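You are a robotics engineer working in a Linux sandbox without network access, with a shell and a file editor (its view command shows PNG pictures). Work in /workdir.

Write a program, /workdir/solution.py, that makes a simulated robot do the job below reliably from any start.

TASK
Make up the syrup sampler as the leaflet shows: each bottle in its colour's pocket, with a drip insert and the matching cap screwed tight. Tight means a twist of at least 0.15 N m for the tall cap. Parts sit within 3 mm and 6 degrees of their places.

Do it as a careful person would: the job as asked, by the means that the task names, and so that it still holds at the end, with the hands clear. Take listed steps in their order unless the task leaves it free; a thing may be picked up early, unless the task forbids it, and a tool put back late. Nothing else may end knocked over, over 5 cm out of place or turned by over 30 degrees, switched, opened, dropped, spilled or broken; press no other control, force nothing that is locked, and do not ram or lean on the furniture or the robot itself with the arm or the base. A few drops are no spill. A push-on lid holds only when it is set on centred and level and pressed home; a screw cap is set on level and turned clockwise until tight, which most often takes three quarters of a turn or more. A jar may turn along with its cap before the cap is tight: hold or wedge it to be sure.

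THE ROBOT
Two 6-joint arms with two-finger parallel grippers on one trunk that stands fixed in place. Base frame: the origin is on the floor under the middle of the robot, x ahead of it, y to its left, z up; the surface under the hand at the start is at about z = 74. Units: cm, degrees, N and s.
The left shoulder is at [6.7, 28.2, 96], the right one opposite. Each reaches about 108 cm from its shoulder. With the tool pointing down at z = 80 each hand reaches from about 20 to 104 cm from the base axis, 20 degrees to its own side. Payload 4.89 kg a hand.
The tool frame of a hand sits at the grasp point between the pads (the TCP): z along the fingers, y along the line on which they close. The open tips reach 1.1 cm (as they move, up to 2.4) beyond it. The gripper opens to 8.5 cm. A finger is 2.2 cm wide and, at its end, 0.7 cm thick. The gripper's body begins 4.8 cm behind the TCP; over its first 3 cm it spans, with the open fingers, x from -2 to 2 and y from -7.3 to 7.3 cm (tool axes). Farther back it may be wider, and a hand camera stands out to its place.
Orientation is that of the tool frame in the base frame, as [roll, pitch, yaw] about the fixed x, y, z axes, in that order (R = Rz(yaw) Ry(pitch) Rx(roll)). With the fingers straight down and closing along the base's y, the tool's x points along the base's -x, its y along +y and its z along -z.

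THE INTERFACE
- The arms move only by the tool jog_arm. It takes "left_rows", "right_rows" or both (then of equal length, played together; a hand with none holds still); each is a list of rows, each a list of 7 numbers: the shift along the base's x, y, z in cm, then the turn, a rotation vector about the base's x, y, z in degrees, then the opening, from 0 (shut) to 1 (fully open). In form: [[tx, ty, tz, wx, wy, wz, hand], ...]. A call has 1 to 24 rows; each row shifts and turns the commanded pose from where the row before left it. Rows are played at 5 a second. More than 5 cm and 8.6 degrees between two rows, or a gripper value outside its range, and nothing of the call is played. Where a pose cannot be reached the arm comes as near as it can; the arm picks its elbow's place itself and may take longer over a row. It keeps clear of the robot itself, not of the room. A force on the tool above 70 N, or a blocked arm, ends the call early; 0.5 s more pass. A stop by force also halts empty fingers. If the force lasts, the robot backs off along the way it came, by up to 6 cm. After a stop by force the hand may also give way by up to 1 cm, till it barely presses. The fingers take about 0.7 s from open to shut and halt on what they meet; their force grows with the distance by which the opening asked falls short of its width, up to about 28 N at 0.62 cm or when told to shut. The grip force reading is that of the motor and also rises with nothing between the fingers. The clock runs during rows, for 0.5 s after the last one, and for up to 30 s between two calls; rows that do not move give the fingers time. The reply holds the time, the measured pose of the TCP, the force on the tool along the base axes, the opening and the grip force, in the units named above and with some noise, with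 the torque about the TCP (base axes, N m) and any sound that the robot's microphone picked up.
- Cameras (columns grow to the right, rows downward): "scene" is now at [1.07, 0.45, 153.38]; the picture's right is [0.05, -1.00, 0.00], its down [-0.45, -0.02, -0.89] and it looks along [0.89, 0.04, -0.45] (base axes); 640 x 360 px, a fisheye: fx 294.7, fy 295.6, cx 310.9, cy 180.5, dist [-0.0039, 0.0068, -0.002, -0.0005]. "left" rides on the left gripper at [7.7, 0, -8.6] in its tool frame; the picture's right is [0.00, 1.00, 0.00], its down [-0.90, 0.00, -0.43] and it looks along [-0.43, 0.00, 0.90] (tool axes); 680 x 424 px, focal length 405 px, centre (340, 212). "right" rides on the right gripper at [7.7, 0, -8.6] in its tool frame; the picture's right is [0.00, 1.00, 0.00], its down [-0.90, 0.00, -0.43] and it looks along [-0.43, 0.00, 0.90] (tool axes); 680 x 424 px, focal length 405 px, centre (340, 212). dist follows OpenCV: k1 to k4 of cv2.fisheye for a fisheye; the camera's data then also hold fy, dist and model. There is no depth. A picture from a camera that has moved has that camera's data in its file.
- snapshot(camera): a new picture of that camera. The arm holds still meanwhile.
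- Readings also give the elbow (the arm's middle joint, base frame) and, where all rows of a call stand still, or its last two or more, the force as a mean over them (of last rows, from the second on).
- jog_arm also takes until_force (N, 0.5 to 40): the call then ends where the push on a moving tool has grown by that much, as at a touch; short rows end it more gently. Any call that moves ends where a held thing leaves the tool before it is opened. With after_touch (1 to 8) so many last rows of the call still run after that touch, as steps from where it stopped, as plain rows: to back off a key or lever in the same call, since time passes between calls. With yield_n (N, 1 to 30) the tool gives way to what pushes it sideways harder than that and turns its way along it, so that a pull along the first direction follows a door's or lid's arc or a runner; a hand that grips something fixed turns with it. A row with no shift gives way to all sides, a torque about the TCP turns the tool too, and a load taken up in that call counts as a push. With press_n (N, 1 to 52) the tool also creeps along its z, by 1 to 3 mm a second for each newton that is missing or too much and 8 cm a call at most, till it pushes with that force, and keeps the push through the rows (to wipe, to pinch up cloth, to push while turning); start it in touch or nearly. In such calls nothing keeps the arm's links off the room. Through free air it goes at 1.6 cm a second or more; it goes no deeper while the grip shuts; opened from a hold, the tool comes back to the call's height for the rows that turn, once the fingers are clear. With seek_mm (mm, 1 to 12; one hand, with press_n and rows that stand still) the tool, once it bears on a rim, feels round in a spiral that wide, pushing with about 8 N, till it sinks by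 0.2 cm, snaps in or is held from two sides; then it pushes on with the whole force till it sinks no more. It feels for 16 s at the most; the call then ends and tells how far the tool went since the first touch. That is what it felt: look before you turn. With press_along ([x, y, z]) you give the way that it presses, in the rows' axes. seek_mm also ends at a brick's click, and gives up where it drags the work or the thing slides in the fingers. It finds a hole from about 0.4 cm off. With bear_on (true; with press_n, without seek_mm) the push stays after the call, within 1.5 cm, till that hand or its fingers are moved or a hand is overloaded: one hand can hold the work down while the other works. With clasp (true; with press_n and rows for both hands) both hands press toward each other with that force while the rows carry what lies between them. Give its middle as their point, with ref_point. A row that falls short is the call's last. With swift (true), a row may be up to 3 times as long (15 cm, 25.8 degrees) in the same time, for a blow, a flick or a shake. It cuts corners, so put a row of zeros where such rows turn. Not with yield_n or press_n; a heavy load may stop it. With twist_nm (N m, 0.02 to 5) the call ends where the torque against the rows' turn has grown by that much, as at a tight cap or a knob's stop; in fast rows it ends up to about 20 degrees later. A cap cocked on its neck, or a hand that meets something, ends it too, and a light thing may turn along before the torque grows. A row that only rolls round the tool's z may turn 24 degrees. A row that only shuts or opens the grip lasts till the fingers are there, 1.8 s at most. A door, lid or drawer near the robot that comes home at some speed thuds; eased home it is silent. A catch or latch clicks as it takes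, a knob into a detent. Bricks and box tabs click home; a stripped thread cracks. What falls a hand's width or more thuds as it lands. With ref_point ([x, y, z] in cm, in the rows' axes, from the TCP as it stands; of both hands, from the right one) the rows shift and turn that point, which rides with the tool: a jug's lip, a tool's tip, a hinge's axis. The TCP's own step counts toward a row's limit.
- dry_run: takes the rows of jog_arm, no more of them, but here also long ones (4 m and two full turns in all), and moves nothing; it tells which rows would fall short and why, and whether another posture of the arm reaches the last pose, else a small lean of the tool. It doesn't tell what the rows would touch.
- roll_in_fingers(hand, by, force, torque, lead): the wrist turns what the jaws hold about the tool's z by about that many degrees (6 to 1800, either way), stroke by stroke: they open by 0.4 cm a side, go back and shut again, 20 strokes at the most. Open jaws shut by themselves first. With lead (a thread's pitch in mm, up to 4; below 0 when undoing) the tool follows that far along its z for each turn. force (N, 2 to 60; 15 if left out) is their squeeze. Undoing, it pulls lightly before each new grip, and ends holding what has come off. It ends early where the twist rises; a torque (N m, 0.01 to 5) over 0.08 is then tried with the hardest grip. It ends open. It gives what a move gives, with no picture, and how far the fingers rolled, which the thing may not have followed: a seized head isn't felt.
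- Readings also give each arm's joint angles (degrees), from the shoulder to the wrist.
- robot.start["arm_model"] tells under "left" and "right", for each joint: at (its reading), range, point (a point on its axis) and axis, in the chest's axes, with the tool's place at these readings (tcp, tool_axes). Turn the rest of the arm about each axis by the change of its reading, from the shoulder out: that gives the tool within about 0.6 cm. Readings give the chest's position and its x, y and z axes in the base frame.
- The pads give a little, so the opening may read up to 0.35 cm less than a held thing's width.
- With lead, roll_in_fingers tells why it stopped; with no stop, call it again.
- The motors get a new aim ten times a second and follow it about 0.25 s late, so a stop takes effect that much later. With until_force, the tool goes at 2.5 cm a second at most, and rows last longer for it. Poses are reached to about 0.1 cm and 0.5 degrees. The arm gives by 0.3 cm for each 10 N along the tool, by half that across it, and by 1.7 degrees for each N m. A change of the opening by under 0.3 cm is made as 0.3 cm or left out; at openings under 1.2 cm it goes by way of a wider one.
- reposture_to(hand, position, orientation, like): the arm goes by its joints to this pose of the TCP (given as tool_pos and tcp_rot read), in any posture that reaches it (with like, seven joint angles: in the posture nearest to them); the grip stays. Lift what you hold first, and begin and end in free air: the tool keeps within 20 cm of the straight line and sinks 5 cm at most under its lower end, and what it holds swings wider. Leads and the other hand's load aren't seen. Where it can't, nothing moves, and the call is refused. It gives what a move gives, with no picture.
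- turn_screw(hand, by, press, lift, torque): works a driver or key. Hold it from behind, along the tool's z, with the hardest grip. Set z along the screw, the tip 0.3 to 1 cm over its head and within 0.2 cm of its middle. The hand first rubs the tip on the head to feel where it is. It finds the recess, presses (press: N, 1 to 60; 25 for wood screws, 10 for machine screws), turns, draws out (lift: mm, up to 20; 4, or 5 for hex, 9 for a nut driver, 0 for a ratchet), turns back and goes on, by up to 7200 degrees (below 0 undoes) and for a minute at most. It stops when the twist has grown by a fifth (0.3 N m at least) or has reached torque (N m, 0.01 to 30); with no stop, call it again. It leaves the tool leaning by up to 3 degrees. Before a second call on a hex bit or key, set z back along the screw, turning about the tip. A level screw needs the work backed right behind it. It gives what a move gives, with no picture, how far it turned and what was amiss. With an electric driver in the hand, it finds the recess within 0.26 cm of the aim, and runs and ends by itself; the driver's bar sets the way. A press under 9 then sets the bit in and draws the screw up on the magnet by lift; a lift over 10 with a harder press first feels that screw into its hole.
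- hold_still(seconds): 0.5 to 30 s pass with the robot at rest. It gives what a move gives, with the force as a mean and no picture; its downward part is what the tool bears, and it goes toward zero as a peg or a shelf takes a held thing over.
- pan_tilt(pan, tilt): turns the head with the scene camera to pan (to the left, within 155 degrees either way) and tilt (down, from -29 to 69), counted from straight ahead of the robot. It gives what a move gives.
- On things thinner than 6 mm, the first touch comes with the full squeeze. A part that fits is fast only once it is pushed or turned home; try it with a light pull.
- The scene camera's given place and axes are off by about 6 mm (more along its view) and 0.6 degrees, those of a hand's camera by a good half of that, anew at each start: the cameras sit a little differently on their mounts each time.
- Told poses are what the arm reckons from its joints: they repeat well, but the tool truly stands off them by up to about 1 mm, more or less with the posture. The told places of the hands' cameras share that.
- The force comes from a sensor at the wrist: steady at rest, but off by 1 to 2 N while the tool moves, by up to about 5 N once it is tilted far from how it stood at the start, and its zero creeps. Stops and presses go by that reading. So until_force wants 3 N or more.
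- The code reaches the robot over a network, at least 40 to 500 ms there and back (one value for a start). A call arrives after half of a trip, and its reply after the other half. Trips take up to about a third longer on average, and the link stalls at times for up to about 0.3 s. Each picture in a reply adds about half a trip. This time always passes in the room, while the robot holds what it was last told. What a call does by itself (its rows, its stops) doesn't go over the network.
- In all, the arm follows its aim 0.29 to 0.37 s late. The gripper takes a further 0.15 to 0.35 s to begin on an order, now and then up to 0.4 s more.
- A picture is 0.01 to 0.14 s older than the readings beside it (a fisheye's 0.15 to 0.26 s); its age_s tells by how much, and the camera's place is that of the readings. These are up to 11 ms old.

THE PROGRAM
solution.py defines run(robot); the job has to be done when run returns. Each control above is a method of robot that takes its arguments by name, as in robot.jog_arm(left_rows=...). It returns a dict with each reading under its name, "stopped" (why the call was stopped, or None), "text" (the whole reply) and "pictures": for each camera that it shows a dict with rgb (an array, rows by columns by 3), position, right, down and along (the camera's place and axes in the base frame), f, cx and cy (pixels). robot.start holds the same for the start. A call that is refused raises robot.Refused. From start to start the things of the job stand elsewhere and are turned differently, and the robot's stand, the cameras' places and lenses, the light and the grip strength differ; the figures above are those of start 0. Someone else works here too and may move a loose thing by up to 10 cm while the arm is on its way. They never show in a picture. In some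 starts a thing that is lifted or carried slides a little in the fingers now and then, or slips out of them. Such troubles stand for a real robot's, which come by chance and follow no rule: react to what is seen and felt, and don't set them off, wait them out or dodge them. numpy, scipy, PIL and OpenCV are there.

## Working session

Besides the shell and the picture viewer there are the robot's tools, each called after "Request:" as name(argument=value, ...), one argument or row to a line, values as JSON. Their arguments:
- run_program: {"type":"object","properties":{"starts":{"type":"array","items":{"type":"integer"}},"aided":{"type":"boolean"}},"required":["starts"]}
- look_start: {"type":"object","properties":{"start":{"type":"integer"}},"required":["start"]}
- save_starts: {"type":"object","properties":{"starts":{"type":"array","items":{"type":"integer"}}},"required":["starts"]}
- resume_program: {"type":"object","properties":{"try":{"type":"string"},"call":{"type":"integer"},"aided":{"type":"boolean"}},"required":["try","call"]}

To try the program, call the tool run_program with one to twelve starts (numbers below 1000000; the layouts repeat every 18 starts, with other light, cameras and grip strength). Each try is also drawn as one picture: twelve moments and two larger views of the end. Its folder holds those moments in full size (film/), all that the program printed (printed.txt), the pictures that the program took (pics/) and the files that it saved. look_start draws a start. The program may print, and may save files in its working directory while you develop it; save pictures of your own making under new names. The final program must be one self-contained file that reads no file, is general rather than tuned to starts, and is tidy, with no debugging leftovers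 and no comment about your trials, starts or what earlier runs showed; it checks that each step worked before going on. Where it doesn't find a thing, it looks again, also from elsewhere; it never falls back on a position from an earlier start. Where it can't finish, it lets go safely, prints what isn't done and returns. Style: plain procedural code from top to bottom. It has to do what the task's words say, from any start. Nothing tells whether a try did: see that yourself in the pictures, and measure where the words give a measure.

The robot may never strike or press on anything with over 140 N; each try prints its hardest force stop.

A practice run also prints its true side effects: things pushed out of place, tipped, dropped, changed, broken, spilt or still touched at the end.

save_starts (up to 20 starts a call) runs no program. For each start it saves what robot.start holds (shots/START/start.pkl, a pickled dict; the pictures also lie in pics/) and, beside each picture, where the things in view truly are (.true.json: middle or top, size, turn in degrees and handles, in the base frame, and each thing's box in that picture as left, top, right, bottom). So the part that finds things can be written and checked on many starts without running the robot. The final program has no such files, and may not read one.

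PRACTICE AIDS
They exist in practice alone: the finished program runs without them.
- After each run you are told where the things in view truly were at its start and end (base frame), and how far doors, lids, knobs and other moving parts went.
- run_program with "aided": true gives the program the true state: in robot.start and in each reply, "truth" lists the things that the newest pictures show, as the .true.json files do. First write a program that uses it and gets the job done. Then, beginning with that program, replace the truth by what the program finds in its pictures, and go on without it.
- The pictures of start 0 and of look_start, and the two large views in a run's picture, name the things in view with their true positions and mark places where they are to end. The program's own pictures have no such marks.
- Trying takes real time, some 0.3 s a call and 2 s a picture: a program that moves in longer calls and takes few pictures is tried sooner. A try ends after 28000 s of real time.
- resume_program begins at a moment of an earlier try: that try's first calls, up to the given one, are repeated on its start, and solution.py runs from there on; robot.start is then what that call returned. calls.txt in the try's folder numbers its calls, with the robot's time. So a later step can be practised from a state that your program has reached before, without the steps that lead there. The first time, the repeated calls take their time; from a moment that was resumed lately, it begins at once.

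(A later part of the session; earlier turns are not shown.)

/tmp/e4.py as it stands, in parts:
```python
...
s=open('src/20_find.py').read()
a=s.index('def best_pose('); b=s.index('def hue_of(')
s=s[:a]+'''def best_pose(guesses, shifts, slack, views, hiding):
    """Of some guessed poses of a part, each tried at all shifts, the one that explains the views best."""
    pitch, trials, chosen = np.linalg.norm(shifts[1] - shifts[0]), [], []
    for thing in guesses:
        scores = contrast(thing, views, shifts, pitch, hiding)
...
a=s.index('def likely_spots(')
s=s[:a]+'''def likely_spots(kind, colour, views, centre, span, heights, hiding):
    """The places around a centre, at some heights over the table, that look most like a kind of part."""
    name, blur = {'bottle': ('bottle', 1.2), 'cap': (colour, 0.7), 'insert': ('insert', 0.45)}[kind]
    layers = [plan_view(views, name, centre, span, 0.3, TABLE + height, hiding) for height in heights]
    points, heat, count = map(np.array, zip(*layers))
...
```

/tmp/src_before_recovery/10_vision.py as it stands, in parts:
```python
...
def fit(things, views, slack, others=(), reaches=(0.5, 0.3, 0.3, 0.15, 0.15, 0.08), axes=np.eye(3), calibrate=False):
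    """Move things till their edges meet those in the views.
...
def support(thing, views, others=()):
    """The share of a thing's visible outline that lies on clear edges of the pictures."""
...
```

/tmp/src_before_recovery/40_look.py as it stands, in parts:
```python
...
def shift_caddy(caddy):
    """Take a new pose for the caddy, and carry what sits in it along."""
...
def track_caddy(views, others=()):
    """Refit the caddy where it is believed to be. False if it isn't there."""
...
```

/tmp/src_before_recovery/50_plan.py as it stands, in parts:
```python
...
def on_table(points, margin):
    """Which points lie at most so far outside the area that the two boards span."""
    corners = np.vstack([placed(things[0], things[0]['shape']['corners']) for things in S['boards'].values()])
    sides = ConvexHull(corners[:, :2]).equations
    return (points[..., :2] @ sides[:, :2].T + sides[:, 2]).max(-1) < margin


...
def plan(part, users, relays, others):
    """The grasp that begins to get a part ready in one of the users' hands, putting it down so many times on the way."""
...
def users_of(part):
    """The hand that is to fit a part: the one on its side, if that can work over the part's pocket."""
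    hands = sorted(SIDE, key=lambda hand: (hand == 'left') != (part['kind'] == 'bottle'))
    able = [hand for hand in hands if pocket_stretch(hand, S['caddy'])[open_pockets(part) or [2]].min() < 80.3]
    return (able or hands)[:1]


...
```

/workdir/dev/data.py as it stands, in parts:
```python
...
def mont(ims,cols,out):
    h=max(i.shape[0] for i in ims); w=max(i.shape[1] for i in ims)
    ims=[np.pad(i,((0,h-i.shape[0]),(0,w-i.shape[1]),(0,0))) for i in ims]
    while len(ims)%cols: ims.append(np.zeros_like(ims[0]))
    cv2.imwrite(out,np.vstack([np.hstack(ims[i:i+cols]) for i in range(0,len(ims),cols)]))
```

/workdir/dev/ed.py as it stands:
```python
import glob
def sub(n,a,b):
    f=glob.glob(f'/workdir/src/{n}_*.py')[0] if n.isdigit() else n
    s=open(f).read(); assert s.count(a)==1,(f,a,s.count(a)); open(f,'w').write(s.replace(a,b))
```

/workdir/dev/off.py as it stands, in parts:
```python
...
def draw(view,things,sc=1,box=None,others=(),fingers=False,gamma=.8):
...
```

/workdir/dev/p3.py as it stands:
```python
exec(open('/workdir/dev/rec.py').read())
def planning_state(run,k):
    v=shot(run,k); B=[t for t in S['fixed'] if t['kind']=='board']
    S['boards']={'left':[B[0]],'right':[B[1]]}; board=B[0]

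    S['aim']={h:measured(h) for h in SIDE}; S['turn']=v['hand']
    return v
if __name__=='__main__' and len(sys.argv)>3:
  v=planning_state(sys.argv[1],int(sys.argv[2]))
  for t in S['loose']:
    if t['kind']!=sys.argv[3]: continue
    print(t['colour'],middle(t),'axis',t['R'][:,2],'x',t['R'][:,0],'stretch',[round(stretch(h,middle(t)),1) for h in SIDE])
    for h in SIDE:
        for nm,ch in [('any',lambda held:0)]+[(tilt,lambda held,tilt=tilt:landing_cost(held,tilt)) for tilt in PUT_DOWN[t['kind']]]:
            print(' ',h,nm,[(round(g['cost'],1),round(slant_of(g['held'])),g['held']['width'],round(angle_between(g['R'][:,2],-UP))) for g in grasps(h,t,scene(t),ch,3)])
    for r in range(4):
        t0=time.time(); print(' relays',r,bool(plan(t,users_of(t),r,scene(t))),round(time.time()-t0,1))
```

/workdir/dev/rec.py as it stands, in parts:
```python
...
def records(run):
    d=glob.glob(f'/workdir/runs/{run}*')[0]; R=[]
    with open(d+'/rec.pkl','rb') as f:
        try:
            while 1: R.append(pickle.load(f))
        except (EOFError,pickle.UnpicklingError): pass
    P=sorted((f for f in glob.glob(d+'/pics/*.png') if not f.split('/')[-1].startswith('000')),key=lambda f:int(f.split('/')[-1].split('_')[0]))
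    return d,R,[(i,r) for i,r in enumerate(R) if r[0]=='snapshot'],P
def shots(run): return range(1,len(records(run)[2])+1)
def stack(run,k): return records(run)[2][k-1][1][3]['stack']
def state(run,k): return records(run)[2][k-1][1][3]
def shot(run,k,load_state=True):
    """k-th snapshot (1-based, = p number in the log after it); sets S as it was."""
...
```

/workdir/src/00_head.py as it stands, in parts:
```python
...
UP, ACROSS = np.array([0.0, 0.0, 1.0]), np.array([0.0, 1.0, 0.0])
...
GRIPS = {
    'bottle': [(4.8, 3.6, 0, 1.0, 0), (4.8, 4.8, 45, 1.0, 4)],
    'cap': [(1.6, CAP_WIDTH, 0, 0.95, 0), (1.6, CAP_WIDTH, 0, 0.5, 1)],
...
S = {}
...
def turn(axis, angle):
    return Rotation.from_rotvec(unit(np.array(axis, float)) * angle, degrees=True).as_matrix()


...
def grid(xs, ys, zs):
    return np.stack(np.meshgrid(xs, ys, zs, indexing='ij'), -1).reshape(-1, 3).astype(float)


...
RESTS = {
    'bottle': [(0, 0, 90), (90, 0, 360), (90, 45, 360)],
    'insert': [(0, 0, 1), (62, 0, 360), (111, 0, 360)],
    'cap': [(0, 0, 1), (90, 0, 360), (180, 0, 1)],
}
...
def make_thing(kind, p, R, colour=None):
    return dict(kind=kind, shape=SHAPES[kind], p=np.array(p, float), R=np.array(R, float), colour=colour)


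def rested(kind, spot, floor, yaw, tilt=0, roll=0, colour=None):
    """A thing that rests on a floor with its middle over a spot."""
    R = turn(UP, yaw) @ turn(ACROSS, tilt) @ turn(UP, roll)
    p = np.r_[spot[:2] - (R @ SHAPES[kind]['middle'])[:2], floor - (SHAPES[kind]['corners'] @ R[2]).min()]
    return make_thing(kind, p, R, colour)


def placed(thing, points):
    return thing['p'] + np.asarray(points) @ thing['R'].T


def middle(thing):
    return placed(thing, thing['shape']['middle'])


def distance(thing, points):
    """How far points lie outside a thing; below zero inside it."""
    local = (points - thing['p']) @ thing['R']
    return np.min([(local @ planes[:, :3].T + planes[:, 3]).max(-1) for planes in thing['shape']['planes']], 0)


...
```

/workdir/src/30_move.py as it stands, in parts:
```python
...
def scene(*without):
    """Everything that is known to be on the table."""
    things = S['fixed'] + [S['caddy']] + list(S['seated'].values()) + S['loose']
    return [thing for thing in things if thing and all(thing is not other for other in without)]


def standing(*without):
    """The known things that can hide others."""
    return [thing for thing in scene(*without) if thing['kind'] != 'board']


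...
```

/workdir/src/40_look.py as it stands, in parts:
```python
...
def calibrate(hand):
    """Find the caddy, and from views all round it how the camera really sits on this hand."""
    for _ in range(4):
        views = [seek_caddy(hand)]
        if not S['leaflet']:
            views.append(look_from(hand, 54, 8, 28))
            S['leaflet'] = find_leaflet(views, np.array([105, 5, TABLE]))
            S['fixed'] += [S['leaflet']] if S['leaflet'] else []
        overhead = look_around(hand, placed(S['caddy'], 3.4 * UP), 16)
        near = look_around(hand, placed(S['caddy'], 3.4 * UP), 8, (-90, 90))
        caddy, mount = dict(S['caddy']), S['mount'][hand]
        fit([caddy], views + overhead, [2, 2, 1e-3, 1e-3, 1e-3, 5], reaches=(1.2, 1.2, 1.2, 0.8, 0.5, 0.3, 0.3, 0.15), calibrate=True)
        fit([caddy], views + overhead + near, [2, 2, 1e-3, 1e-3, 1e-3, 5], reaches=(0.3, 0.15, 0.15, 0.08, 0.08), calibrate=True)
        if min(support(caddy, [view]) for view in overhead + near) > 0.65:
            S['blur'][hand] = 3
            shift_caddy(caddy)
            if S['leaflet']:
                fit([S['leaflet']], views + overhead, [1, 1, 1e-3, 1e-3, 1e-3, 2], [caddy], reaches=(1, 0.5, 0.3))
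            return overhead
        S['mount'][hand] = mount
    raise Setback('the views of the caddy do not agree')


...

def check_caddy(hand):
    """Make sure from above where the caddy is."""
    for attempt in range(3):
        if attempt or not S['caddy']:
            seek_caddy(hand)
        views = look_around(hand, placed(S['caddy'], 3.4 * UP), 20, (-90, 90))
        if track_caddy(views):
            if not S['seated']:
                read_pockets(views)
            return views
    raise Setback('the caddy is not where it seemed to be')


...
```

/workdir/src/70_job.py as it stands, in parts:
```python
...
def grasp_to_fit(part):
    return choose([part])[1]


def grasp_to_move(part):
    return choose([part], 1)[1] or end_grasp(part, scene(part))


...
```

View /workdir/tmp/a.png

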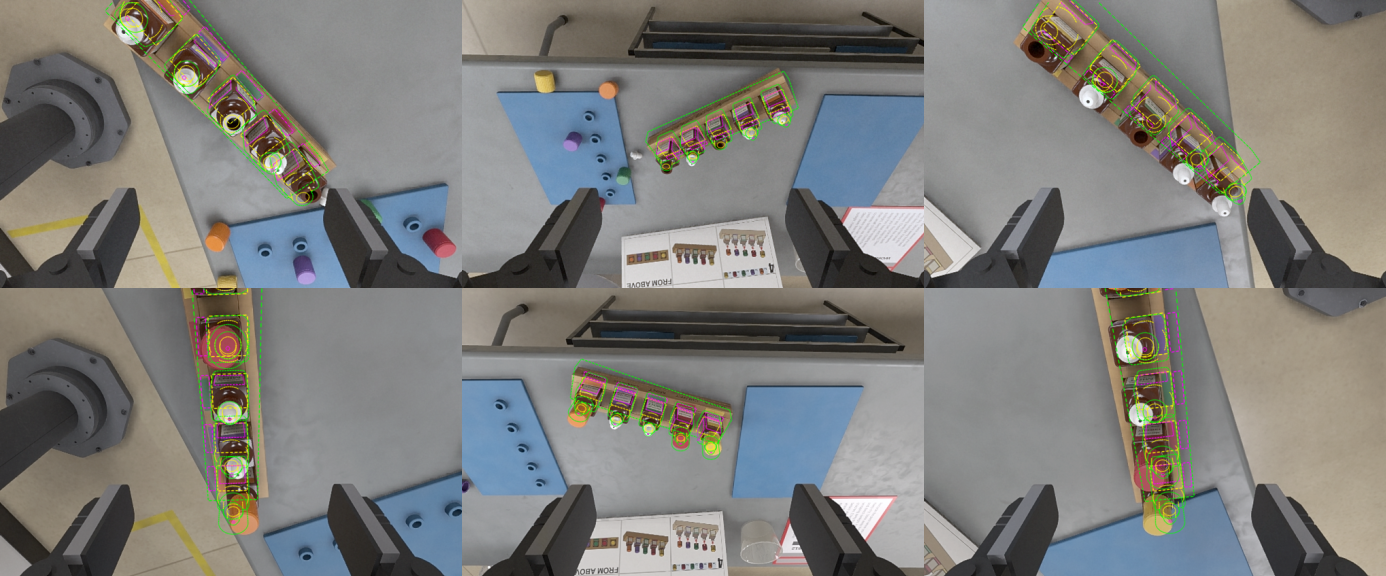

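```bash
cd /workdir && cat > /tmp/e.py <<'E'
exec(open('/workdir/dev/ed.py').read())
sub('40','''def check_caddy(hand):
    """Make sure from above where the caddy is."""
''','''def catch_caddy(views):
    """Fit the caddy from several guesses around where it is believed to be, and take the best fit."""
    believed, trials = S['caddy'], []
    for along, aside, spin in grid([0, -2, 2], [0, -1.4, 1.4], [0, -5, 5]):
        caddy = dict(believed, p=placed(believed, [along, aside, 0]), R=turn(UP, spin) @ believed['R'])
        shift_caddy(dict(caddy))
        fit([caddy], views, [2, 2, 1e-3, 1e-3, 1e-3, 5], standing(S['caddy']), reaches=(0.8, 0.8, 0.5, 0.3, 0.15))
        shift_caddy(caddy)
        trials.append((support(caddy, views, standing(caddy)), caddy))
    shift_caddy(max(trials, key=lambda trial: trial[0])[1])


def check_caddy(hand):
    """Make sure from above where the caddy is."""
''')
sub('40','''(-90, 90))
        if track_caddy(views):''','''(-90, 90))
        catch_caddy(views)
        if track_caddy(views):''')
E
python3 /tmp/e.py; cat > dev/k2.py <<'E'
exec(open('/workdir/dev/rec.py').read())
rng=np.random.default_rng(int(sys.argv[2]))
for d in sorted(glob.glob('/workdir/runs/'+sys.argv[1]+'*'))[int(sys.argv[2])::2]:
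    run=d.split('/')[-1]; ks=[k for k in shots(run) if stack(run,k)[-4:-2]==['check_caddy','look_around']][::2]; seen=set(); line=run[4:]
    for k in ks:
        n=len(state(run,k)['seated'])
        if n in seen: continue
        seen.add(n); V=[shot(run,k),shot(run,k+1)]; u=[u for v in V for u in v['truth'] if 'caddy' in u['name']][-1]
        R=turn(UP,u['yaw']); R=R*([-1,-1,1] if R[:,0]@S['caddy']['R'][:,0]<0 else 1); true=make_thing('caddy',[*u['centre'][:2],74],R)
        line+=f' | {n}:'
        for rep in range(3):
            shift_caddy(dict(true,p=placed(true,[rng.uniform(-3,3),rng.uniform(-2.2,2.2),0]),R=turn(UP,rng.uniform(-8,8))@R)); t0=time.process_time()
            catch_caddy(V); ok=track_caddy(V); e=np.linalg.norm(S['caddy']['p']-true['p'])
            line+=f" {support(S['caddy'],V,standing(S['caddy'])):.2f}"+('' if e<.25 else f"{'WRONG' if ok else 'miss'}{e:.1f}")
    print(line,f'{time.process_time()-t0:.0f}s',flush=True); records.cache_clear()
E
(timeout 570 python3 dev/k2.py 018 0 > /tmp/t0.txt 2>&1 & timeout 570 python3 dev/k2.py 018 1 > /tmp/t1.txt 2>&1; wait); cat /tmp/t0.txt /tmp/t1.txt | cut -c1-260
```

```text
start160 | 0: 0.93 0.93 0.93 1s
start162 | 0: 0.92 0.92 0.92 | 1: 0.57miss1.8 0.87 0.87 | 9: 0.62WRONG0.7 0.61WRONG0.6 0.81 1s
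start164 | 0: 0.91 0.91 0.91 | 2: 0.83 0.83 0.83 | 4: 0.60miss0.9 0.82 0.82 | 5: 0.78 0.78 0.78 1s
start166 | 0: 0.93 0.93 0.93 | 2: 0.91 0.91 0.91 | 5: 0.63WRONG4.2 0.89 0.64WRONG1.8 | 6: 0.87 0.87 0.87 | 8: 0.66WRONG0.7 0.71WRONG5.6 0.83 1s
start161 | 0: 0.91 0.91 0.91 | 9: 0.65WRONG0.6 0.59miss1.4 0.87 1s
start163 | 0: 0.94 0.94 0.94 | 3: 0.82 0.82 0.82 | 5: 0.82 0.82 0.83 1s
start165 | 0: 0.94 0.94 0.94 | 2: 0.93 0.93 0.93 | 3: 0.82 0.82 0.62WRONG0.7 | 6: 0.86 0.86 0.86 | 7: 0.86 0.86 0.85 1s
start167 | 0: 0.95 0.95 0.95 | 5: 0.65WRONG0.5 0.84 0.63WRONG1.3 | 6: 0.75WRONG5.6 0.85 0.65WRONG0.5 | 13: 0.83 0.83 0.84 1s
```

```bash
cd /workdir && cat > /tmp/e.py <<'E'
exec(open('/workdir/dev/ed.py').read())
def cut(n,a,b,new):
    f=glob.glob(f'/workdir/src/{n}_*.py')[0]; s=open(f).read(); i=s.index(a); j=s.index(b,i) if b else len(s); open(f,'w').write(s[:i]+new+s[j:])
cut('40','def catch_caddy','def check_caddy','''def catch_caddy(views):
    """Fit the caddy from guesses beside where it is believed to be, then along its length, and take the best fit."""
    for guesses, reach in ((grid([0], [0, -1.4, 1.4], [0, -5, 5]), 0.8), (grid(np.arange(-7, 7.1, 0.4), [0], [0]), 0.3)):
        believed, trials = S['caddy'], []
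        for along, aside, spin in guesses:
            caddy = dict(believed, p=placed(believed, [along, aside, 0]), R=turn(UP, spin) @ believed['R'])
            shift_caddy(dict(caddy))
            fit([caddy], views, [2, 2, 1e-3, 1e-3, 1e-3, 5], standing(S['caddy']), reaches=(reach, reach, 0.3, 0.15))
            shift_caddy(caddy)
            load = [support(thing, views, standing()) for thing in S['seated'].values()]
            trials.append((support(caddy, views, standing()) + sum(load) / (len(load) + 1), caddy))
        shift_caddy(max(trials, key=lambda trial: trial[0])[1])


''')
E
python3 /tmp/e.py; (timeout 570 python3 dev/k2.py 018 0 > /tmp/t0.txt 2>&1 & timeout 570 python3 dev/k2.py 018 1 > /tmp/t1.txt 2>&1; wait); cat /tmp/t0.txt /tmp/t1.txt | cut -c1-260;  (timeout 300 python3 dev/k2.py 017 0 > /tmp/t0.txt 2>&1 & timeout 300 python3 dev/k2.py 017 1 > /tmp/t1.txt 2>&1; wait); cat /tmp/t0.txt /tmp/t1.txt | cut -c1-260
```

```text
start160 | 0: 0.93 0.93 0.93 1s
start162 | 0: 0.92 0.92 0.92 | 1: 0.87 0.87 0.87 | 9: 0.81 0.81 0.81 3s
start164 | 0: 0.91 0.91 0.91 | 2: 0.83 0.83 0.83 | 4: 0.82 0.82 0.82 | 5: 0.78 0.78 0.78 2s
start166 | 0: 0.93 0.93 0.93 | 2: 0.91 0.91 0.91 | 5: 0.31miss0.6 0.89 0.89 | 6: 0.87 0.87 0.87 | 8: 0.83 0.83 0.83 3s
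start161 | 0: 0.91 0.91 0.91 | 9: 0.87 0.87 0.87 2s
start163 | 0: 0.94 0.94 0.94 | 3: 0.82 0.82 0.82 | 5: 0.82 0.82 0.82 2s
start165 | 0: 0.94 0.94 0.94 | 2: 0.93 0.93 0.93 | 3: 0.82 0.82 0.82 | 6: 0.86 0.86 0.86 | 7: 0.86 0.86 0.86 2s
start167 | 0: 0.95 0.95 0.95 | 5: 0.84 0.84 0.84 | 6: 0.85 0.85 0.85 | 13: 0.83 0.83 0.83 3s
start138 | 0: 0.91 0.91 0.91 | 6: 0.85 0.84 0.84 | 8: 0.85 0.85 0.85 | 9: 0.85 0.85 0.85 2s
start140 | 0: 0.91 0.91 0.91 | 3: 0.85 0.85 0.85 | 4: 0.83 0.83 0.83 | 10: 0.85 0.85 0.85 | 11: 0.87 0.87 0.87 3s
start142 | 0: 0.93 0.93 0.93 | 4: 0.31miss0.7 0.33miss0.6 0.31miss0.7 | 9: 0.86 0.86 0.86 3s
start144 | 0: 0.90 0.90 0.90 | 4: 0.86 0.86 0.86 | 5: 0.83 0.83 0.83 | 6: 0.84 0.84 0.84 | 13: 0.86 0.85 0.86 3s
start147 | 0: 0.91 0.91 0.91 | 10: 0.85 0.85 0.85 | 11: 0.85 0.85 0.85 3s
start139 | 0: 0.89 0.89 0.89 | 1: 0.81 0.81 0.81 | 3: 0.69 0.69 0.69 1s
start141 | 0: 0.87 0.87 0.87 | 5: 0.90 0.90 0.90 | 7: 0.90 0.90 0.90 2s
start143 | 0: 0.94 0.94 0.70WRONG5.6 | 5: 0.88 0.88 0.88 | 6: 0.88 0.88 0.88 2s
start146 | 0: 0.93 0.93 0.93 | 3: 0.80 0.80 0.80 2s
start148 | 0: 0.92 0.92 0.92 | 4: 0.85 0.85 0.85 2s
```

```bash
cd /workdir && sed -i 's/grid(np.arange(-7, 7.1, 0.4), \[0\], \[0\])/grid(np.arange(-12, 12.1, 0.4), [0], [0])/' src/40_look.py && grep -n "arange(-12, 12.1, 0.4)" src/40_look.py && cat > /tmp/q.py <<'E'
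exec(open('/workdir/dev/rec.py').read())
T=[]
for run,n in (('017_start142',4),('018_start166',5)):
    k=[k for k in shots(run) if stack(run,k)[-4:-2]==['check_caddy','look_around'] and len(state(run,k)['seated'])==n][0]
    V=[shot(run,k),shot(run,k+1)]; u=[u for v in V for u in v['truth'] if 'caddy' in u['name']][-1]
    print(run,k,u['centre'],u['yaw'],u['tilt'],S['caddy']['p'],S['caddy']['R'][:,0],support(S['caddy'],V,standing()))
    catch_caddy(V); print('  ->',S['caddy']['p'],S['caddy']['R'][:,0],support(S['caddy'],V,standing()))
    T+=[draw(v,[S['caddy']],1,others=standing()) for v in V]
mont(T,2,'/workdir/tmp/a.png')
E
python3 /tmp/q.py
```

```text
149:    for guesses, reach in ((grid([0], [0, -1.4, 1.4], [0, -5, 5]), 0.8), (grid(np.arange(-12, 12.1, 0.4), [0], [0]), 0.3)):
017_start142 69 [62.5, 4.0, 75.7] -130.0 0 [62.5   4.05 74.  ] [-0.65 -0.76 -0.  ] 0.8326678546369004
  -> [62.51  4.04 74.  ] [-0.65 -0.76 -0.  ] 0.8624788564942478
018_start166 78 [75.7, 5.1, 75.7] 147.0 0 [75.72  5.17 74.  ] [-0.84  0.54  0.  ] 0.8330014241694099
  -> [75.69  5.14 74.  ] [-0.84  0.54 -0.  ] 0.886474377790661
```

View /workdir/tmp/a.png

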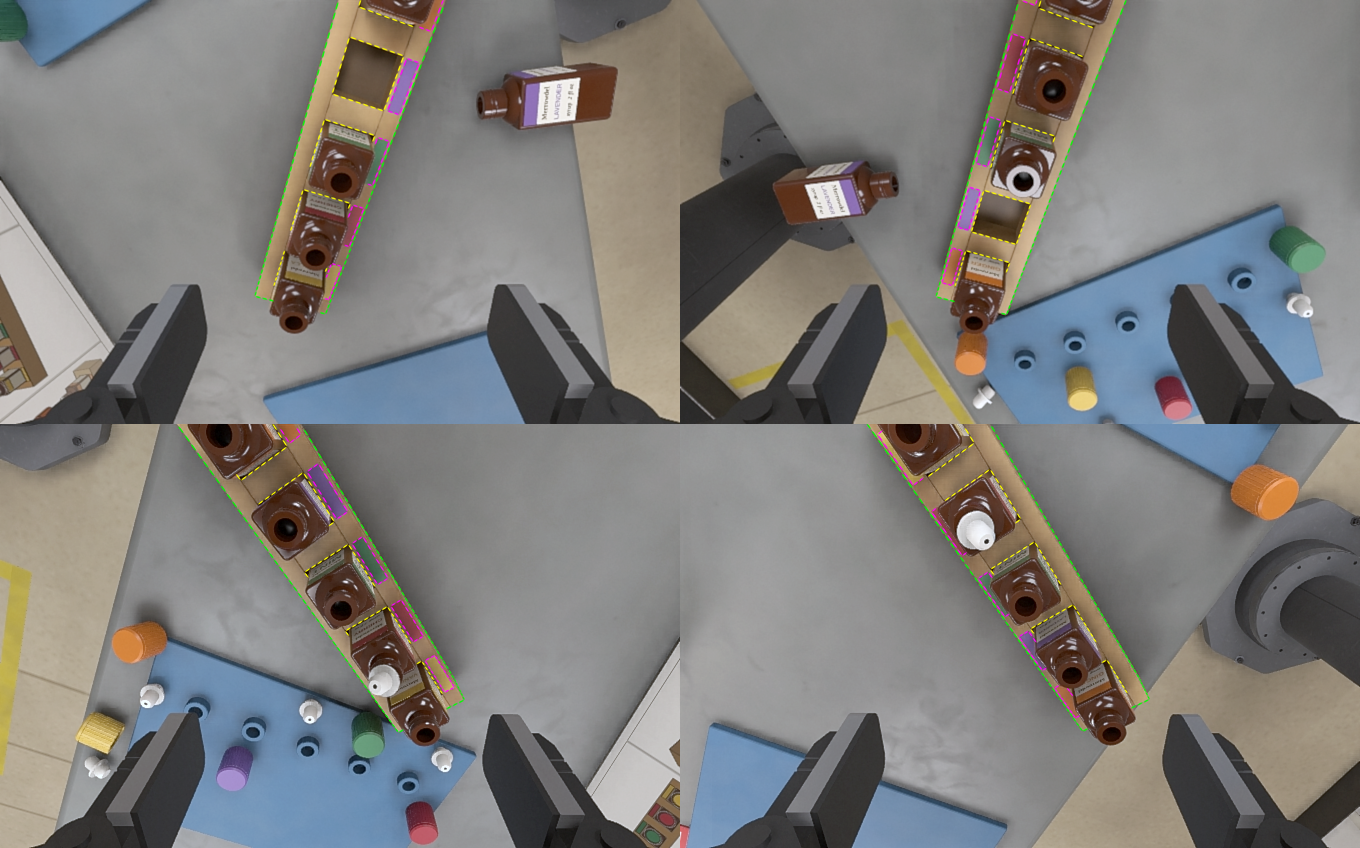

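```bash
cd /workdir && python3 - <<'E'
exec(open('/workdir/dev/ed.py').read())
sub('40',"""    for guesses, reach in ((grid([0], [0, -1.4, 1.4], [0, -5, 5]), 0.8), (grid(np.arange(-12, 12.1, 0.4), [0], [0]), 0.3)):
""","""    beside, lengthwise = grid([0], np.arange(-2.1, 2.2, 0.7), range(-6, 7, 3)), grid(np.arange(-12, 12.1, 0.4), [0], [0])
    for guesses, reach in ((beside, 0.5), (lengthwise, 0.3)):
""")
sub('00',"'bottle': [(4.8, 3.6, 0, 1.0, 0), (4.8, 4.8, 45, 1.0, 4)],","'bottle': [(4.8, 3.6, 0, 1.0, 0), (4.8, 3.6, 0, 0.3, 2.5), (4.8, 4.8, 45, 1.0, 4)],")
E
(timeout 570 python3 dev/k2.py 017 0 > /tmp/t0.txt 2>&1 & (timeout 280 python3 dev/k2.py 017 1; timeout 280 python3 dev/k2.py 018 0) > /tmp/t1.txt 2>&1; wait); cat /tmp/t0.txt /tmp/t1.txt | cut -c1-200
```

```text
start138 | 0: 0.91 0.91 0.91 | 6: 0.85 0.85 0.84 | 8: 0.85 0.85 0.85 | 9: 0.85 0.85 0.85 6s
start140 | 0: 0.91 0.91 0.91 | 3: 0.85 0.85 0.85 | 4: 0.83 0.83 0.83 | 10: 0.85 0.85 0.85 | 11: 0.87 0.87 0.87 7s
start142 | 0: 0.93 0.93 0.93 | 4: 0.86 0.86 0.86 | 9: 0.86 0.86 0.86 7s
start144 | 0: 0.90 0.90 0.90 | 4: 0.86 0.86 0.86 | 5: 0.83 0.83 0.83 | 6: 0.84 0.84 0.84 | 13: 0.85 0.85 0.86 7s
start147 | 0: 0.91 0.91 0.91 | 10: 0.85 0.85 0.85 | 11: 0.85 0.85 0.85 6s
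start139 | 0: 0.89 0.89 0.89 | 1: 0.81 0.81 0.81 | 3: 0.69 0.69 0.69 3s
start141 | 0: 0.87 0.87 0.87 | 5: 0.90 0.90 0.90 | 7: 0.90 0.90 0.90 6s
start143 | 0: 0.94 0.94 0.94 | 5: 0.88 0.88 0.88 | 6: 0.88 0.88 0.88 5s
start146 | 0: 0.93 0.93 0.93 | 3: 0.80 0.80 0.80 4s
start148 | 0: 0.92 0.92 0.92 | 4: 0.85 0.85 0.85 4s
start160 | 0: 0.93 0.93 0.93 2s
start162 | 0: 0.92 0.92 0.92 | 1: 0.87 0.87 0.87 | 9: 0.81 0.81 0.81 6s
start164 | 0: 0.91 0.91 0.91 | 2: 0.83 0.83 0.83 | 4: 0.82 0.82 0.82 | 5: 0.78 0.78 0.78 5s
start166 | 0: 0.93 0.93 0.93 | 2: 0.91 0.91 0.91 | 5: 0.89 0.89 0.89 | 6: 0.87 0.87 0.87 | 8: 0.83 0.83 0.83 5s
```

```bash
cd /workdir && cat > dev/g1.py <<'E'
exec(open('/workdir/dev/p3.py').read().split("if __name__")[0])
# graspability of parts dropped at random places
rng=np.random.default_rng(int(sys.argv[2])); t00=time.time(); n=bad=0
RUNS=[d.split('/')[-1] for d in sorted(glob.glob('/workdir/runs/016*'))]
for run in rng.permutation(RUNS):
  for kind,seated in (('bottle',2),('insert',7),('cap',12)):
    if kind not in sys.argv[1]: continue
    k=next(k for k in shots(run) if len(state(run,k)['seated'])==seated and not any(state(run,k)['held'].values()) and 'inspect' in stack(run,k))
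    planning_state(run,k); old=next(t for t in S['loose'] if t['kind']==kind); S['loose']=[t for t in S['loose'] if t is not old]
    board=S['boards']['left' if kind=='bottle' else 'right'][0]
    for rep in range(7):
        while 1:
            spot=np.r_[(board['p']+rng.uniform(0,1)*(S['caddy']['p']-board['p']))[:2]+rng.normal(0,9,2),74]
            tilt,roll,_=RESTS[kind][rng.choice([0,1,1,1] if kind=='bottle' else [0,1,1,2])]
            out=(np.abs((spot-board['p'])@board['R'])[:2]-[16,11]).max()
            t=rested(kind,spot,74.8 if out<0 else 74,rng.uniform(0,360),tilt,roll,old['colour']); pts=placed(t,t['shape']['at'])+.02*UP
            if on_table(spot,4) and all(distance(o,pts).min()>0 for o in scene()): break
        S['loose'].append(t); t0=time.time(); n+=1
        if not grasp_to_fit(t):
            near=sorted((round(float(distance(o,pts).min()),1),o['kind']) for o in scene(t) if o['kind']!='board')[:2]
            dc=distance(S['caddy'],middle(t)); loose=[o for o in S['loose'] if o is not t and distance(o,middle(t))<9]
            hind=[o['kind'] for o in loose if any(plan(t,users_of(t),r,scene(t,o)) for r in range(3)) and grasp_to_move(o)]
            how='drag' if dc<5 else 'hinder' if hind else 'move' if grasp_to_move(t) else 'NONE'; bad+=how=='NONE'
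            print(run[4:],kind,middle(t),'tilt',tilt,'axis',t['R'][:2,2],'edge %.1f'%out,near,how,flush=True)
        S['loose'].pop()
    if time.time()-t00>float(sys.argv[3]): print(n,bad); sys.exit()
  records.cache_clear()
print(n,bad)
E
(timeout 570 python3 dev/g1.py bottle,cap 0 450 > /tmp/t0.txt 2>&1 & timeout 570 python3 dev/g1.py insert 1 450 > /tmp/t1.txt 2>&1; wait); cat /tmp/t0.txt /tmp/t1.txt | cut -c1-200
```

```text
start125 bottle [78.4  29.32 76.6 ] tilt 90 axis [ 0.48 -0.88] edge -6.7 [(0.9, 'bottle'), (3.0, 'bottle')] hinder
start125 cap [83.67 -1.3  75.55] tilt 180 axis [-0.  0.] edge 16.0 [(0.0, 'caddy'), (1.5, 'bottle')] drag
Traceback (most recent call last):
  File "/workdir/dev/g1.py", line 8, in <module>
    k=next(k for k in shots(run) if len(state(run,k)['seated'])==seated and not any(state(run,k)['held'].values()) and 'inspect' in stack(run,k))
StopIteration
start124 insert [ 82.64 -14.55  74.92] tilt 111 axis [-0.59 -0.72] edge 1.7 [(0.3, 'cap'), (4.5, 'ring')] NONE
start125 insert [ 66.86 -21.82  75.72] tilt 111 axis [0.78 0.51] edge -4.8 [(0.5, 'ring'), (0.8, 'ring')] NONE
start135 insert [ 70.61 -14.19  74.92] tilt 111 axis [0.88 0.32] edge 2.6 [(1.9, 'cap'), (3.5, 'cap')] hinder
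start135 insert [73.62 -1.25 74.92] tilt 111 axis [-0.    0.93] edge 15.7 [(0.1, 'caddy'), (1.8, 'bottle')] drag
63 2
```

```bash
cd /workdir && dev/build.sh && awk 'length>130{print FILENAME":"FNR": "length}' src/*.py | tr '\n' ' '; python3 - <<'E'
import ast,re,collections
s=open('/workdir/solution.py').read(); t=ast.parse(s)
names=collections.Counter(n.id for n in ast.walk(t) if isinstance(n,ast.Name) and isinstance(n.ctx,ast.Load))
top=[n.name for n in t.body if isinstance(n,(ast.FunctionDef,ast.ClassDef))]+[x.id for n in t.body if isinstance(n,ast.Assign) for x in ast.walk(n.targets[0]) if isinstance(x,ast.Name)]+[a.asname or a.name for n in t.body if isinstance(n,(ast.Import,ast.ImportFrom)) for a in n.names]
print('\nunused',[n for n in top if not names[n]])
import builtins
for f in t.body:
    if isinstance(f,ast.FunctionDef):
        st={n.id for n in ast.walk(f) if isinstance(n,ast.Name) and isinstance(n.ctx,ast.Store)}|{a.arg for n in ast.walk(f) if isinstance(n,ast.arguments) for a in n.args+n.kwonlyargs+[x for x in (n.vararg,n.kwarg) if x]}|{n.name for n in ast.walk(f) if isinstance(n,(ast.FunctionDef,ast.ExceptHandler)) and n is not f and n.name}
        ld={n.id for n in ast.walk(f) if isinstance(n,ast.Name) and isinstance(n.ctx,ast.Load)}
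        if st-ld-{'_'}: print(f.name,'unused locals',st-ld-{'_'})
        if ld-st-set(top)-set(dir(builtins)): print(f.name,'undefined',ld-st-set(top)-set(dir(builtins)))
        if st&set(top): print(f.name,'shadows',st&set(top))
print(collections.Counter(re.findall(r"S\['(\w+)'\]",s)))
E
awk 'length>130{print FILENAME":"FNR": "$0}' src/*.py; sed -n '/^def screw_on/,$p' src/60_handle.py; cat src/70_job.py
```

```text
1881 solution.py
src/00_head.py:148: 136 src/10_vision.py:33: 131 src/30_move.py:181: 135 src/40_look.py:79: 134 src/50_plan.py:74: 134 
unused []
make_shape shadows {'run', 'middle', 'outline'}
make_view shadows {'outline'}
outline shadows {'run', 'lifted'}
fit shadows {'calibrate'}
Counter({'caddy': 42, 'held': 26, 'aim': 25, 'loose': 19, 'seated': 18, 'pending': 8, 'boards': 7, 'reply': 6, 'leaflet': 6, 'mount': 5, 'turn': 5, 'twists': 5, 'grip': 4, 'robot': 4, 'searches': 4, 'white': 3, 'fixed': 3, 'failed': 3, 'colours': 3, 'setbacks': 3, 'blur': 2, 'keep_out': 2, 'caddy_moves': 2})
src/00_head.py:148:     solids = [lathe((0.48, 0), (0.6, 0.18), (0.6, 0.9)), lathe((1.02, 0.9), (1.02, 1.1)), lathe((0.61, 1.1), (0.61, 2.08), (0.42, 2.4))]
src/10_vision.py:33:         'bottle': np.maximum(brown, ramp(brighter, 0.75, 0.55) * (1 - blue) * np.maximum(on_board, ramp(brighter, 0.9, 0.2) ** 2)),
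src/30_move.py:181:     ascent, across, descent = (path(hand, a, b, step) + [b] if max(np.abs(a[0] - b[0]).max(), np.abs(a[1] - b[1]).max()) > 1e-3 else []
src/40_look.py:79:         fit([caddy], views + overhead, [2, 2, 1e-3, 1e-3, 1e-3, 5], reaches=(1.2, 1.2, 1.2, 0.8, 0.5, 0.3, 0.3, 0.15), calibrate=True)
src/50_plan.py:74:                 options.append(dict(hand=hand, held=held, p=p, R=R, cost=extra + strain(hand, p, R) + 8 * abs(R[2, 1]) + 2 * repeats))
def screw_on(hand, pocket, centre):
    """Turn the cap that is held on its neck till it is tight, and let go. Gives the twist that it took."""
    S['held'][hand], idle, turned, reached = None, None, 0, 0
    try:
        while True:
            start = roll_of(hand, *S['aim'][hand])
            stopped = follow(hand, screw_poses(hand, centre, max(STROKE[1] - start, 8), 8), twist_nm=0.1)
            for _ in range(15 if stopped and idle is not None else 0):
                reached = twist(hand, screw_poses(hand, centre, 3, 3)) - idle
                if reached > TIGHT:
                    break
            turned += max(30, roll_of(hand, *S['aim'][hand]) - start)
            if reached > TIGHT_ENOUGH or turned > MOST_TURN:
                return reached
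            centre = seat_of('cap', pocket)
            idle = regrip(hand, centre)
    finally:
        set_fingers(hand, CAP_WIDTH + 1.3)
        rise(hand, 3.5, 0.8)


def screw_again(hand, pocket, cap, undo):
    """Take hold of a cap that sits on its neck and screw it on, if asked after a stroke backward."""
    held = min(holds('cap'), key=lambda held: slant_of(held) + held['cost'])
    p = middle(cap) + middle(held)[2] * UP
    R = tool_axes(hand, p, -UP, STROKE[1] if undo else STROKE[0])
    travel(hand, p + 3.5 * UP, R, CAP_WIDTH + 1.3)
    if creep(hand, p, R, 0.6, 6) > 0.35:
        raise Setback('the fingers met something on their way down')
    set_fingers(hand, 0)
    if undo:
        follow(hand, screw_poses(hand, p, STROKE[0] - STROKE[1], 8), twist_nm=0.6)
    return screw_on(hand, pocket, p)


def examine(hand, kind, pocket):
    """See from two sides how a part sits in its place. Gives it, and 'home', 'high', 'crooked' or 'absent'."""
    sunk, roll = (kind == 'cap') * THREAD * UP, roll_of(hand, *S['aim'][hand])
    top = seat_of(kind, pocket) - sunk + SHAPES[kind]['corners'][:, 2].max() * UP
    views = look_around(hand, top, 7, (roll, roll - 150 * np.sign(roll)))
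    colour = None if kind == 'insert' else S['colours'][pocket]
    if not track_caddy(views, [make_thing(kind, seat_of(kind, pocket), S['caddy']['R'], colour)]):
        raise Setback('the caddy is not where it was')
    due = make_thing(kind, seat_of(kind, pocket) - sunk, S['caddy']['R'], colour)
    trials = [dict(due, p=due['p'] + lift * UP) for lift in (0, 0.6)]
    for part in trials:
        fit([part], views, [0.3, 0.3, 0.3, 4, 4, 2], standing(), reaches=(0.5, 0.5, 0.3, 0.3, 0.15, 0.15, 0.08))
        part['merit'] = merit(part, views, standing())
    part = max(trials, key=lambda part: part['merit'])
    off = middle(part) - middle(due)
    if part['merit'] < LEAST_MERIT[kind]:
        return part, 'absent'
    if np.linalg.norm(off[:2]) > 0.3 or angle_between(part['R'][:, 2], UP) > 5.5:
        return part, 'crooked'
    if abs(off[2]) > 0.3:
        return part, 'high'
    return dict(due, p=due['p'] + off * [1, 1, 0] * (kind == 'bottle')), 'home'


def tight(pocket):
    """Whether the last go at this pocket's cap ended at the full twist."""
    return bool(S['twists'][pocket]) and S['twists'][pocket][-1] > TIGHT_ENOUGH


def confirm(hand):
    """Count the part that was set in last as done if it sits in its place, and screw a cap on again while it needs that.

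    A cap that has been turned is never taken for a loose one, since it would lift its bottle.
    """
    kind, pocket = S['pending']
    part, state = examine(hand, kind, pocket)
    twists = S['twists'][pocket] if kind == 'cap' else []
    while kind == 'cap' and len(twists) < 4 and {'home': not tight(pocket), 'high': True, 'crooked': twists}.get(state):
        twists.append(0)
        twists[-1] = screw_again(hand, pocket, part, len(twists) > 1 and state != 'home')
        part, state = examine(hand, kind, pocket)
    S['pending'] = None
    if state == 'home' or twists and state != 'absent':
        S['seated'][kind, pocket], S['searches'] = part, 0
        twists += [0] * (bool(twists) and state != 'home')
        return True
    twists.clear()
    S['loose'] += [part] * (state != 'absent')
    return False


# ---------------------------------------------------------------- the job

def choose(parts, least_relays=0):
    """Of some loose parts, the one that is easiest to get ready, with its first grasp."""
    for relays in range(least_relays, 4):
        moves = [(part, plan(part, users_of(part), relays, scene(part))) for part in parts]
        moves = [move for move in moves if move[1]]
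        if moves:
            return min(moves, key=lambda move: move[1]['cost'])
    return None, None


def grasp_to_fit(part):
    return choose([part])[1]


def grasp_to_move(part):
    return choose([part], 1)[1] or end_grasp(part, scene(part))


def take_up(hand, part, find_grasp):
    """Look closely at a part and pick it up. Gives the hand that holds it, or None if no grasp fits after all."""
    take_turn(hand)
    part = inspect(hand, part)
    grasp = find_grasp(part)
    if not grasp:
        return None
    take_turn(grasp['hand'])
    pick(part, grasp)
    verify_hold(grasp['hand'])
    return grasp['hand']


def deliver(hand):
    """Fit the held part into its place, or put it down for a better grasp."""
    held, reach = S['held'][hand], pocket_stretch(hand, S['caddy'])
    pockets = sorted((i for i in open_pockets(held) if reach[i] < 80.3), key=lambda i: -reach[i])
    if not pockets or not ready(held, LEEWAY[held['kind']]):
        put_down(hand)
        return
    pocket = pockets[-1] if slant_of(held) > 8 else pockets[0]
    S['pending'] = held['kind'], pocket
    set_in(hand, pocket)
    if held['kind'] == 'cap':
        S['twists'][pocket] = [0]
        S['twists'][pocket] = [screw_on(hand, pocket, middle(in_world(held, *S['aim'][hand])))]
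    else:
        let_go(hand)
    if not confirm(hand):
        raise Setback(f"the {held['kind']} is not seated")


def look_over(hand, spot):
    """Look at a place anew: for parts that rest there, and then for missing ones that may lie on other things."""
    views = look_around(hand, spot, 22)
    refresh_parts(views, spot, 20)
    for kind, colour in [('bottle', None), ('insert', None)] + [('cap', colour) for colour in HUES]:
        known = sum(thing['kind'] == kind and colour in (None, thing['colour']) for thing in scene())
        astray = known < (1 if colour else 5) and find_astray(kind, colour, views, spot, 20, standing())
        S['loose'] += [astray] if astray else []


def search(kind):
    """Look over the next of the places where a part of this kind may have got to."""
    own = 'left' if kind == 'bottle' else 'right'
    spots = [S['caddy']['p']] + [S['boards'][own][0]['p'] + [x, y * SIDE[own], 0] for x, y in SEARCH]
    spot = spots[S['searches'] % len(spots)]
    hand = 'left' if spot[1] > 5 else 'right'
    S['searches'] += 1
    take_turn(hand)
    look_over(hand, spot)


def over_caddy(part):
    return distance(S['caddy'], np.r_[middle(part)[:2], TABLE + 1]) < 0


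def clear_way(part):
    """Take a closer look at a part that can't be grasped, and move what hinders it, or else the part, to a free place."""
    hand = min(SIDE, key=lambda hand: stretch(hand, part['p']))
    take_turn(hand)
    part = inspect(hand, part)
    if grasp_to_fit(part) or distance(S['caddy'], middle(part)) < 5 and not over_caddy(part) and drag_caddy(part):
        return
    near = [thing for thing in S['loose'] if thing is not part and distance(thing, middle(part)) < 9]
    near.sort(key=lambda thing: distance(thing, middle(part)))
    hindering = [thing for thing in near if any(plan(part, users_of(part), relays, scene(part, thing)) for relays in range(3))]
    for thing in hindering + [part] + near:
        grasp = grasp_to_move(thing)
        if grasp:
            hand = take_up(grasp['hand'], thing, grasp_to_move)
            if hand:
                put_down(hand)
            return
    raise Setback(f"the {part['kind']} can not be grasped where it is")


def fit_next(kind):
    """Get one more part of a kind into its place, or one step nearer to that."""
    parts = [part for part in S['loose'] if part['kind'] == kind and open_pockets(part)]
    parts = [part for part in parts if over_caddy(part)] or parts
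    part, grasp = choose(parts)
    if not parts:
        search(kind)
    elif not part:
        clear_way(parts[S['setbacks'] % len(parts)])
    else:
        hand = take_up(grasp['hand'], part, grasp_to_fit)
        if hand:
            deliver(hand)


def recover():
    """After a setback: get clear, put down what is held, and look again where it happened."""
    hand, spot = S['turn'], S['aim'][S['turn']][0] * [1, 1, 0] + TABLE * UP
    held = S['held'][hand]
    if held and S['pending'] and held['kind'] == S['pending'][0]:
        S['pending'] = None
    if S['aim'][hand][0][2] < LOW:
        rise(hand, 4)
    if held and held['kind'] == 'caddy':
        put_caddy_down(hand)
    elif held and check_held(hand, snap(hand)):
        put_down(hand)
    elif held:
        set_down_as_held(hand)
    if len(S['boards']) == 2:
        if not S['caddy'] or distance(S['caddy'], spot) < 12:
            check_caddy(hand)
        if S['pending']:
            confirm(hand)
        look_over(hand, spot)


def missing():
    return [(kind, i) for kind in ('bottle', 'insert', 'cap') for i in range(5) if (kind, i) not in S['seated']]


def advance():
    """Do the next step of the job."""
    for hand in SIDE:
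        if hand not in S['boards']:
            take_turn(hand)
            read_pockets(calibrate(hand))
            survey_board(hand)
            return
    if S['seated'] or not draw_caddy_near():
        fit_next(missing()[0][0])


def withdraw(hand):
    """Leave the hand empty and clear of the work."""
    if S['held'][hand]:
        set_down_as_held(hand)
    park(hand)


def run(robot):
    S.update(robot=robot, reply=robot.start, turn='left', white={}, blur=dict.fromkeys(SIDE, 12),
             mount=dict.fromkeys(SIDE, (CAMERA_AT, CAMERA_AXES)))
    S.update(aim={hand: measured(hand) for hand in SIDE}, grip=dict.fromkeys(SIDE, 1.0), held=dict.fromkeys(SIDE))
    S.update(fixed=[], boards={}, leaflet=None, keep_out=[], caddy=None, colours=None, loose=[], seated={})
    S.update(twists=[[] for _ in POCKETS], failed=[], pending=None, setbacks=0, searches=0, caddy_moves=0)
    upset = False
    for _ in range(200):
        if not missing() or S['setbacks'] > 30 or S['searches'] > 2 * len(SEARCH):
            break
        try:
            if upset:
                recover()
            else:
                advance()
            upset = False
        except (Setback, robot.Refused, ValueError) as trouble:
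            print('Setback:', trouble)
            upset = True
            S['setbacks'] += 1
    for hand in sorted(SIDE, key=lambda hand: hand != S['turn']):
        try:
            withdraw(hand)
        except (Setback, robot.Refused) as trouble:
            print('Setback:', trouble)
    for kind, i in missing():
        print(f'Not done: the {kind} of pocket {i + 1}')
    for i in range(5):
        if ('cap', i) in S['seated'] and not tight(i):
            print(f'Not done: the cap of pocket {i + 1} may not be tight')
```

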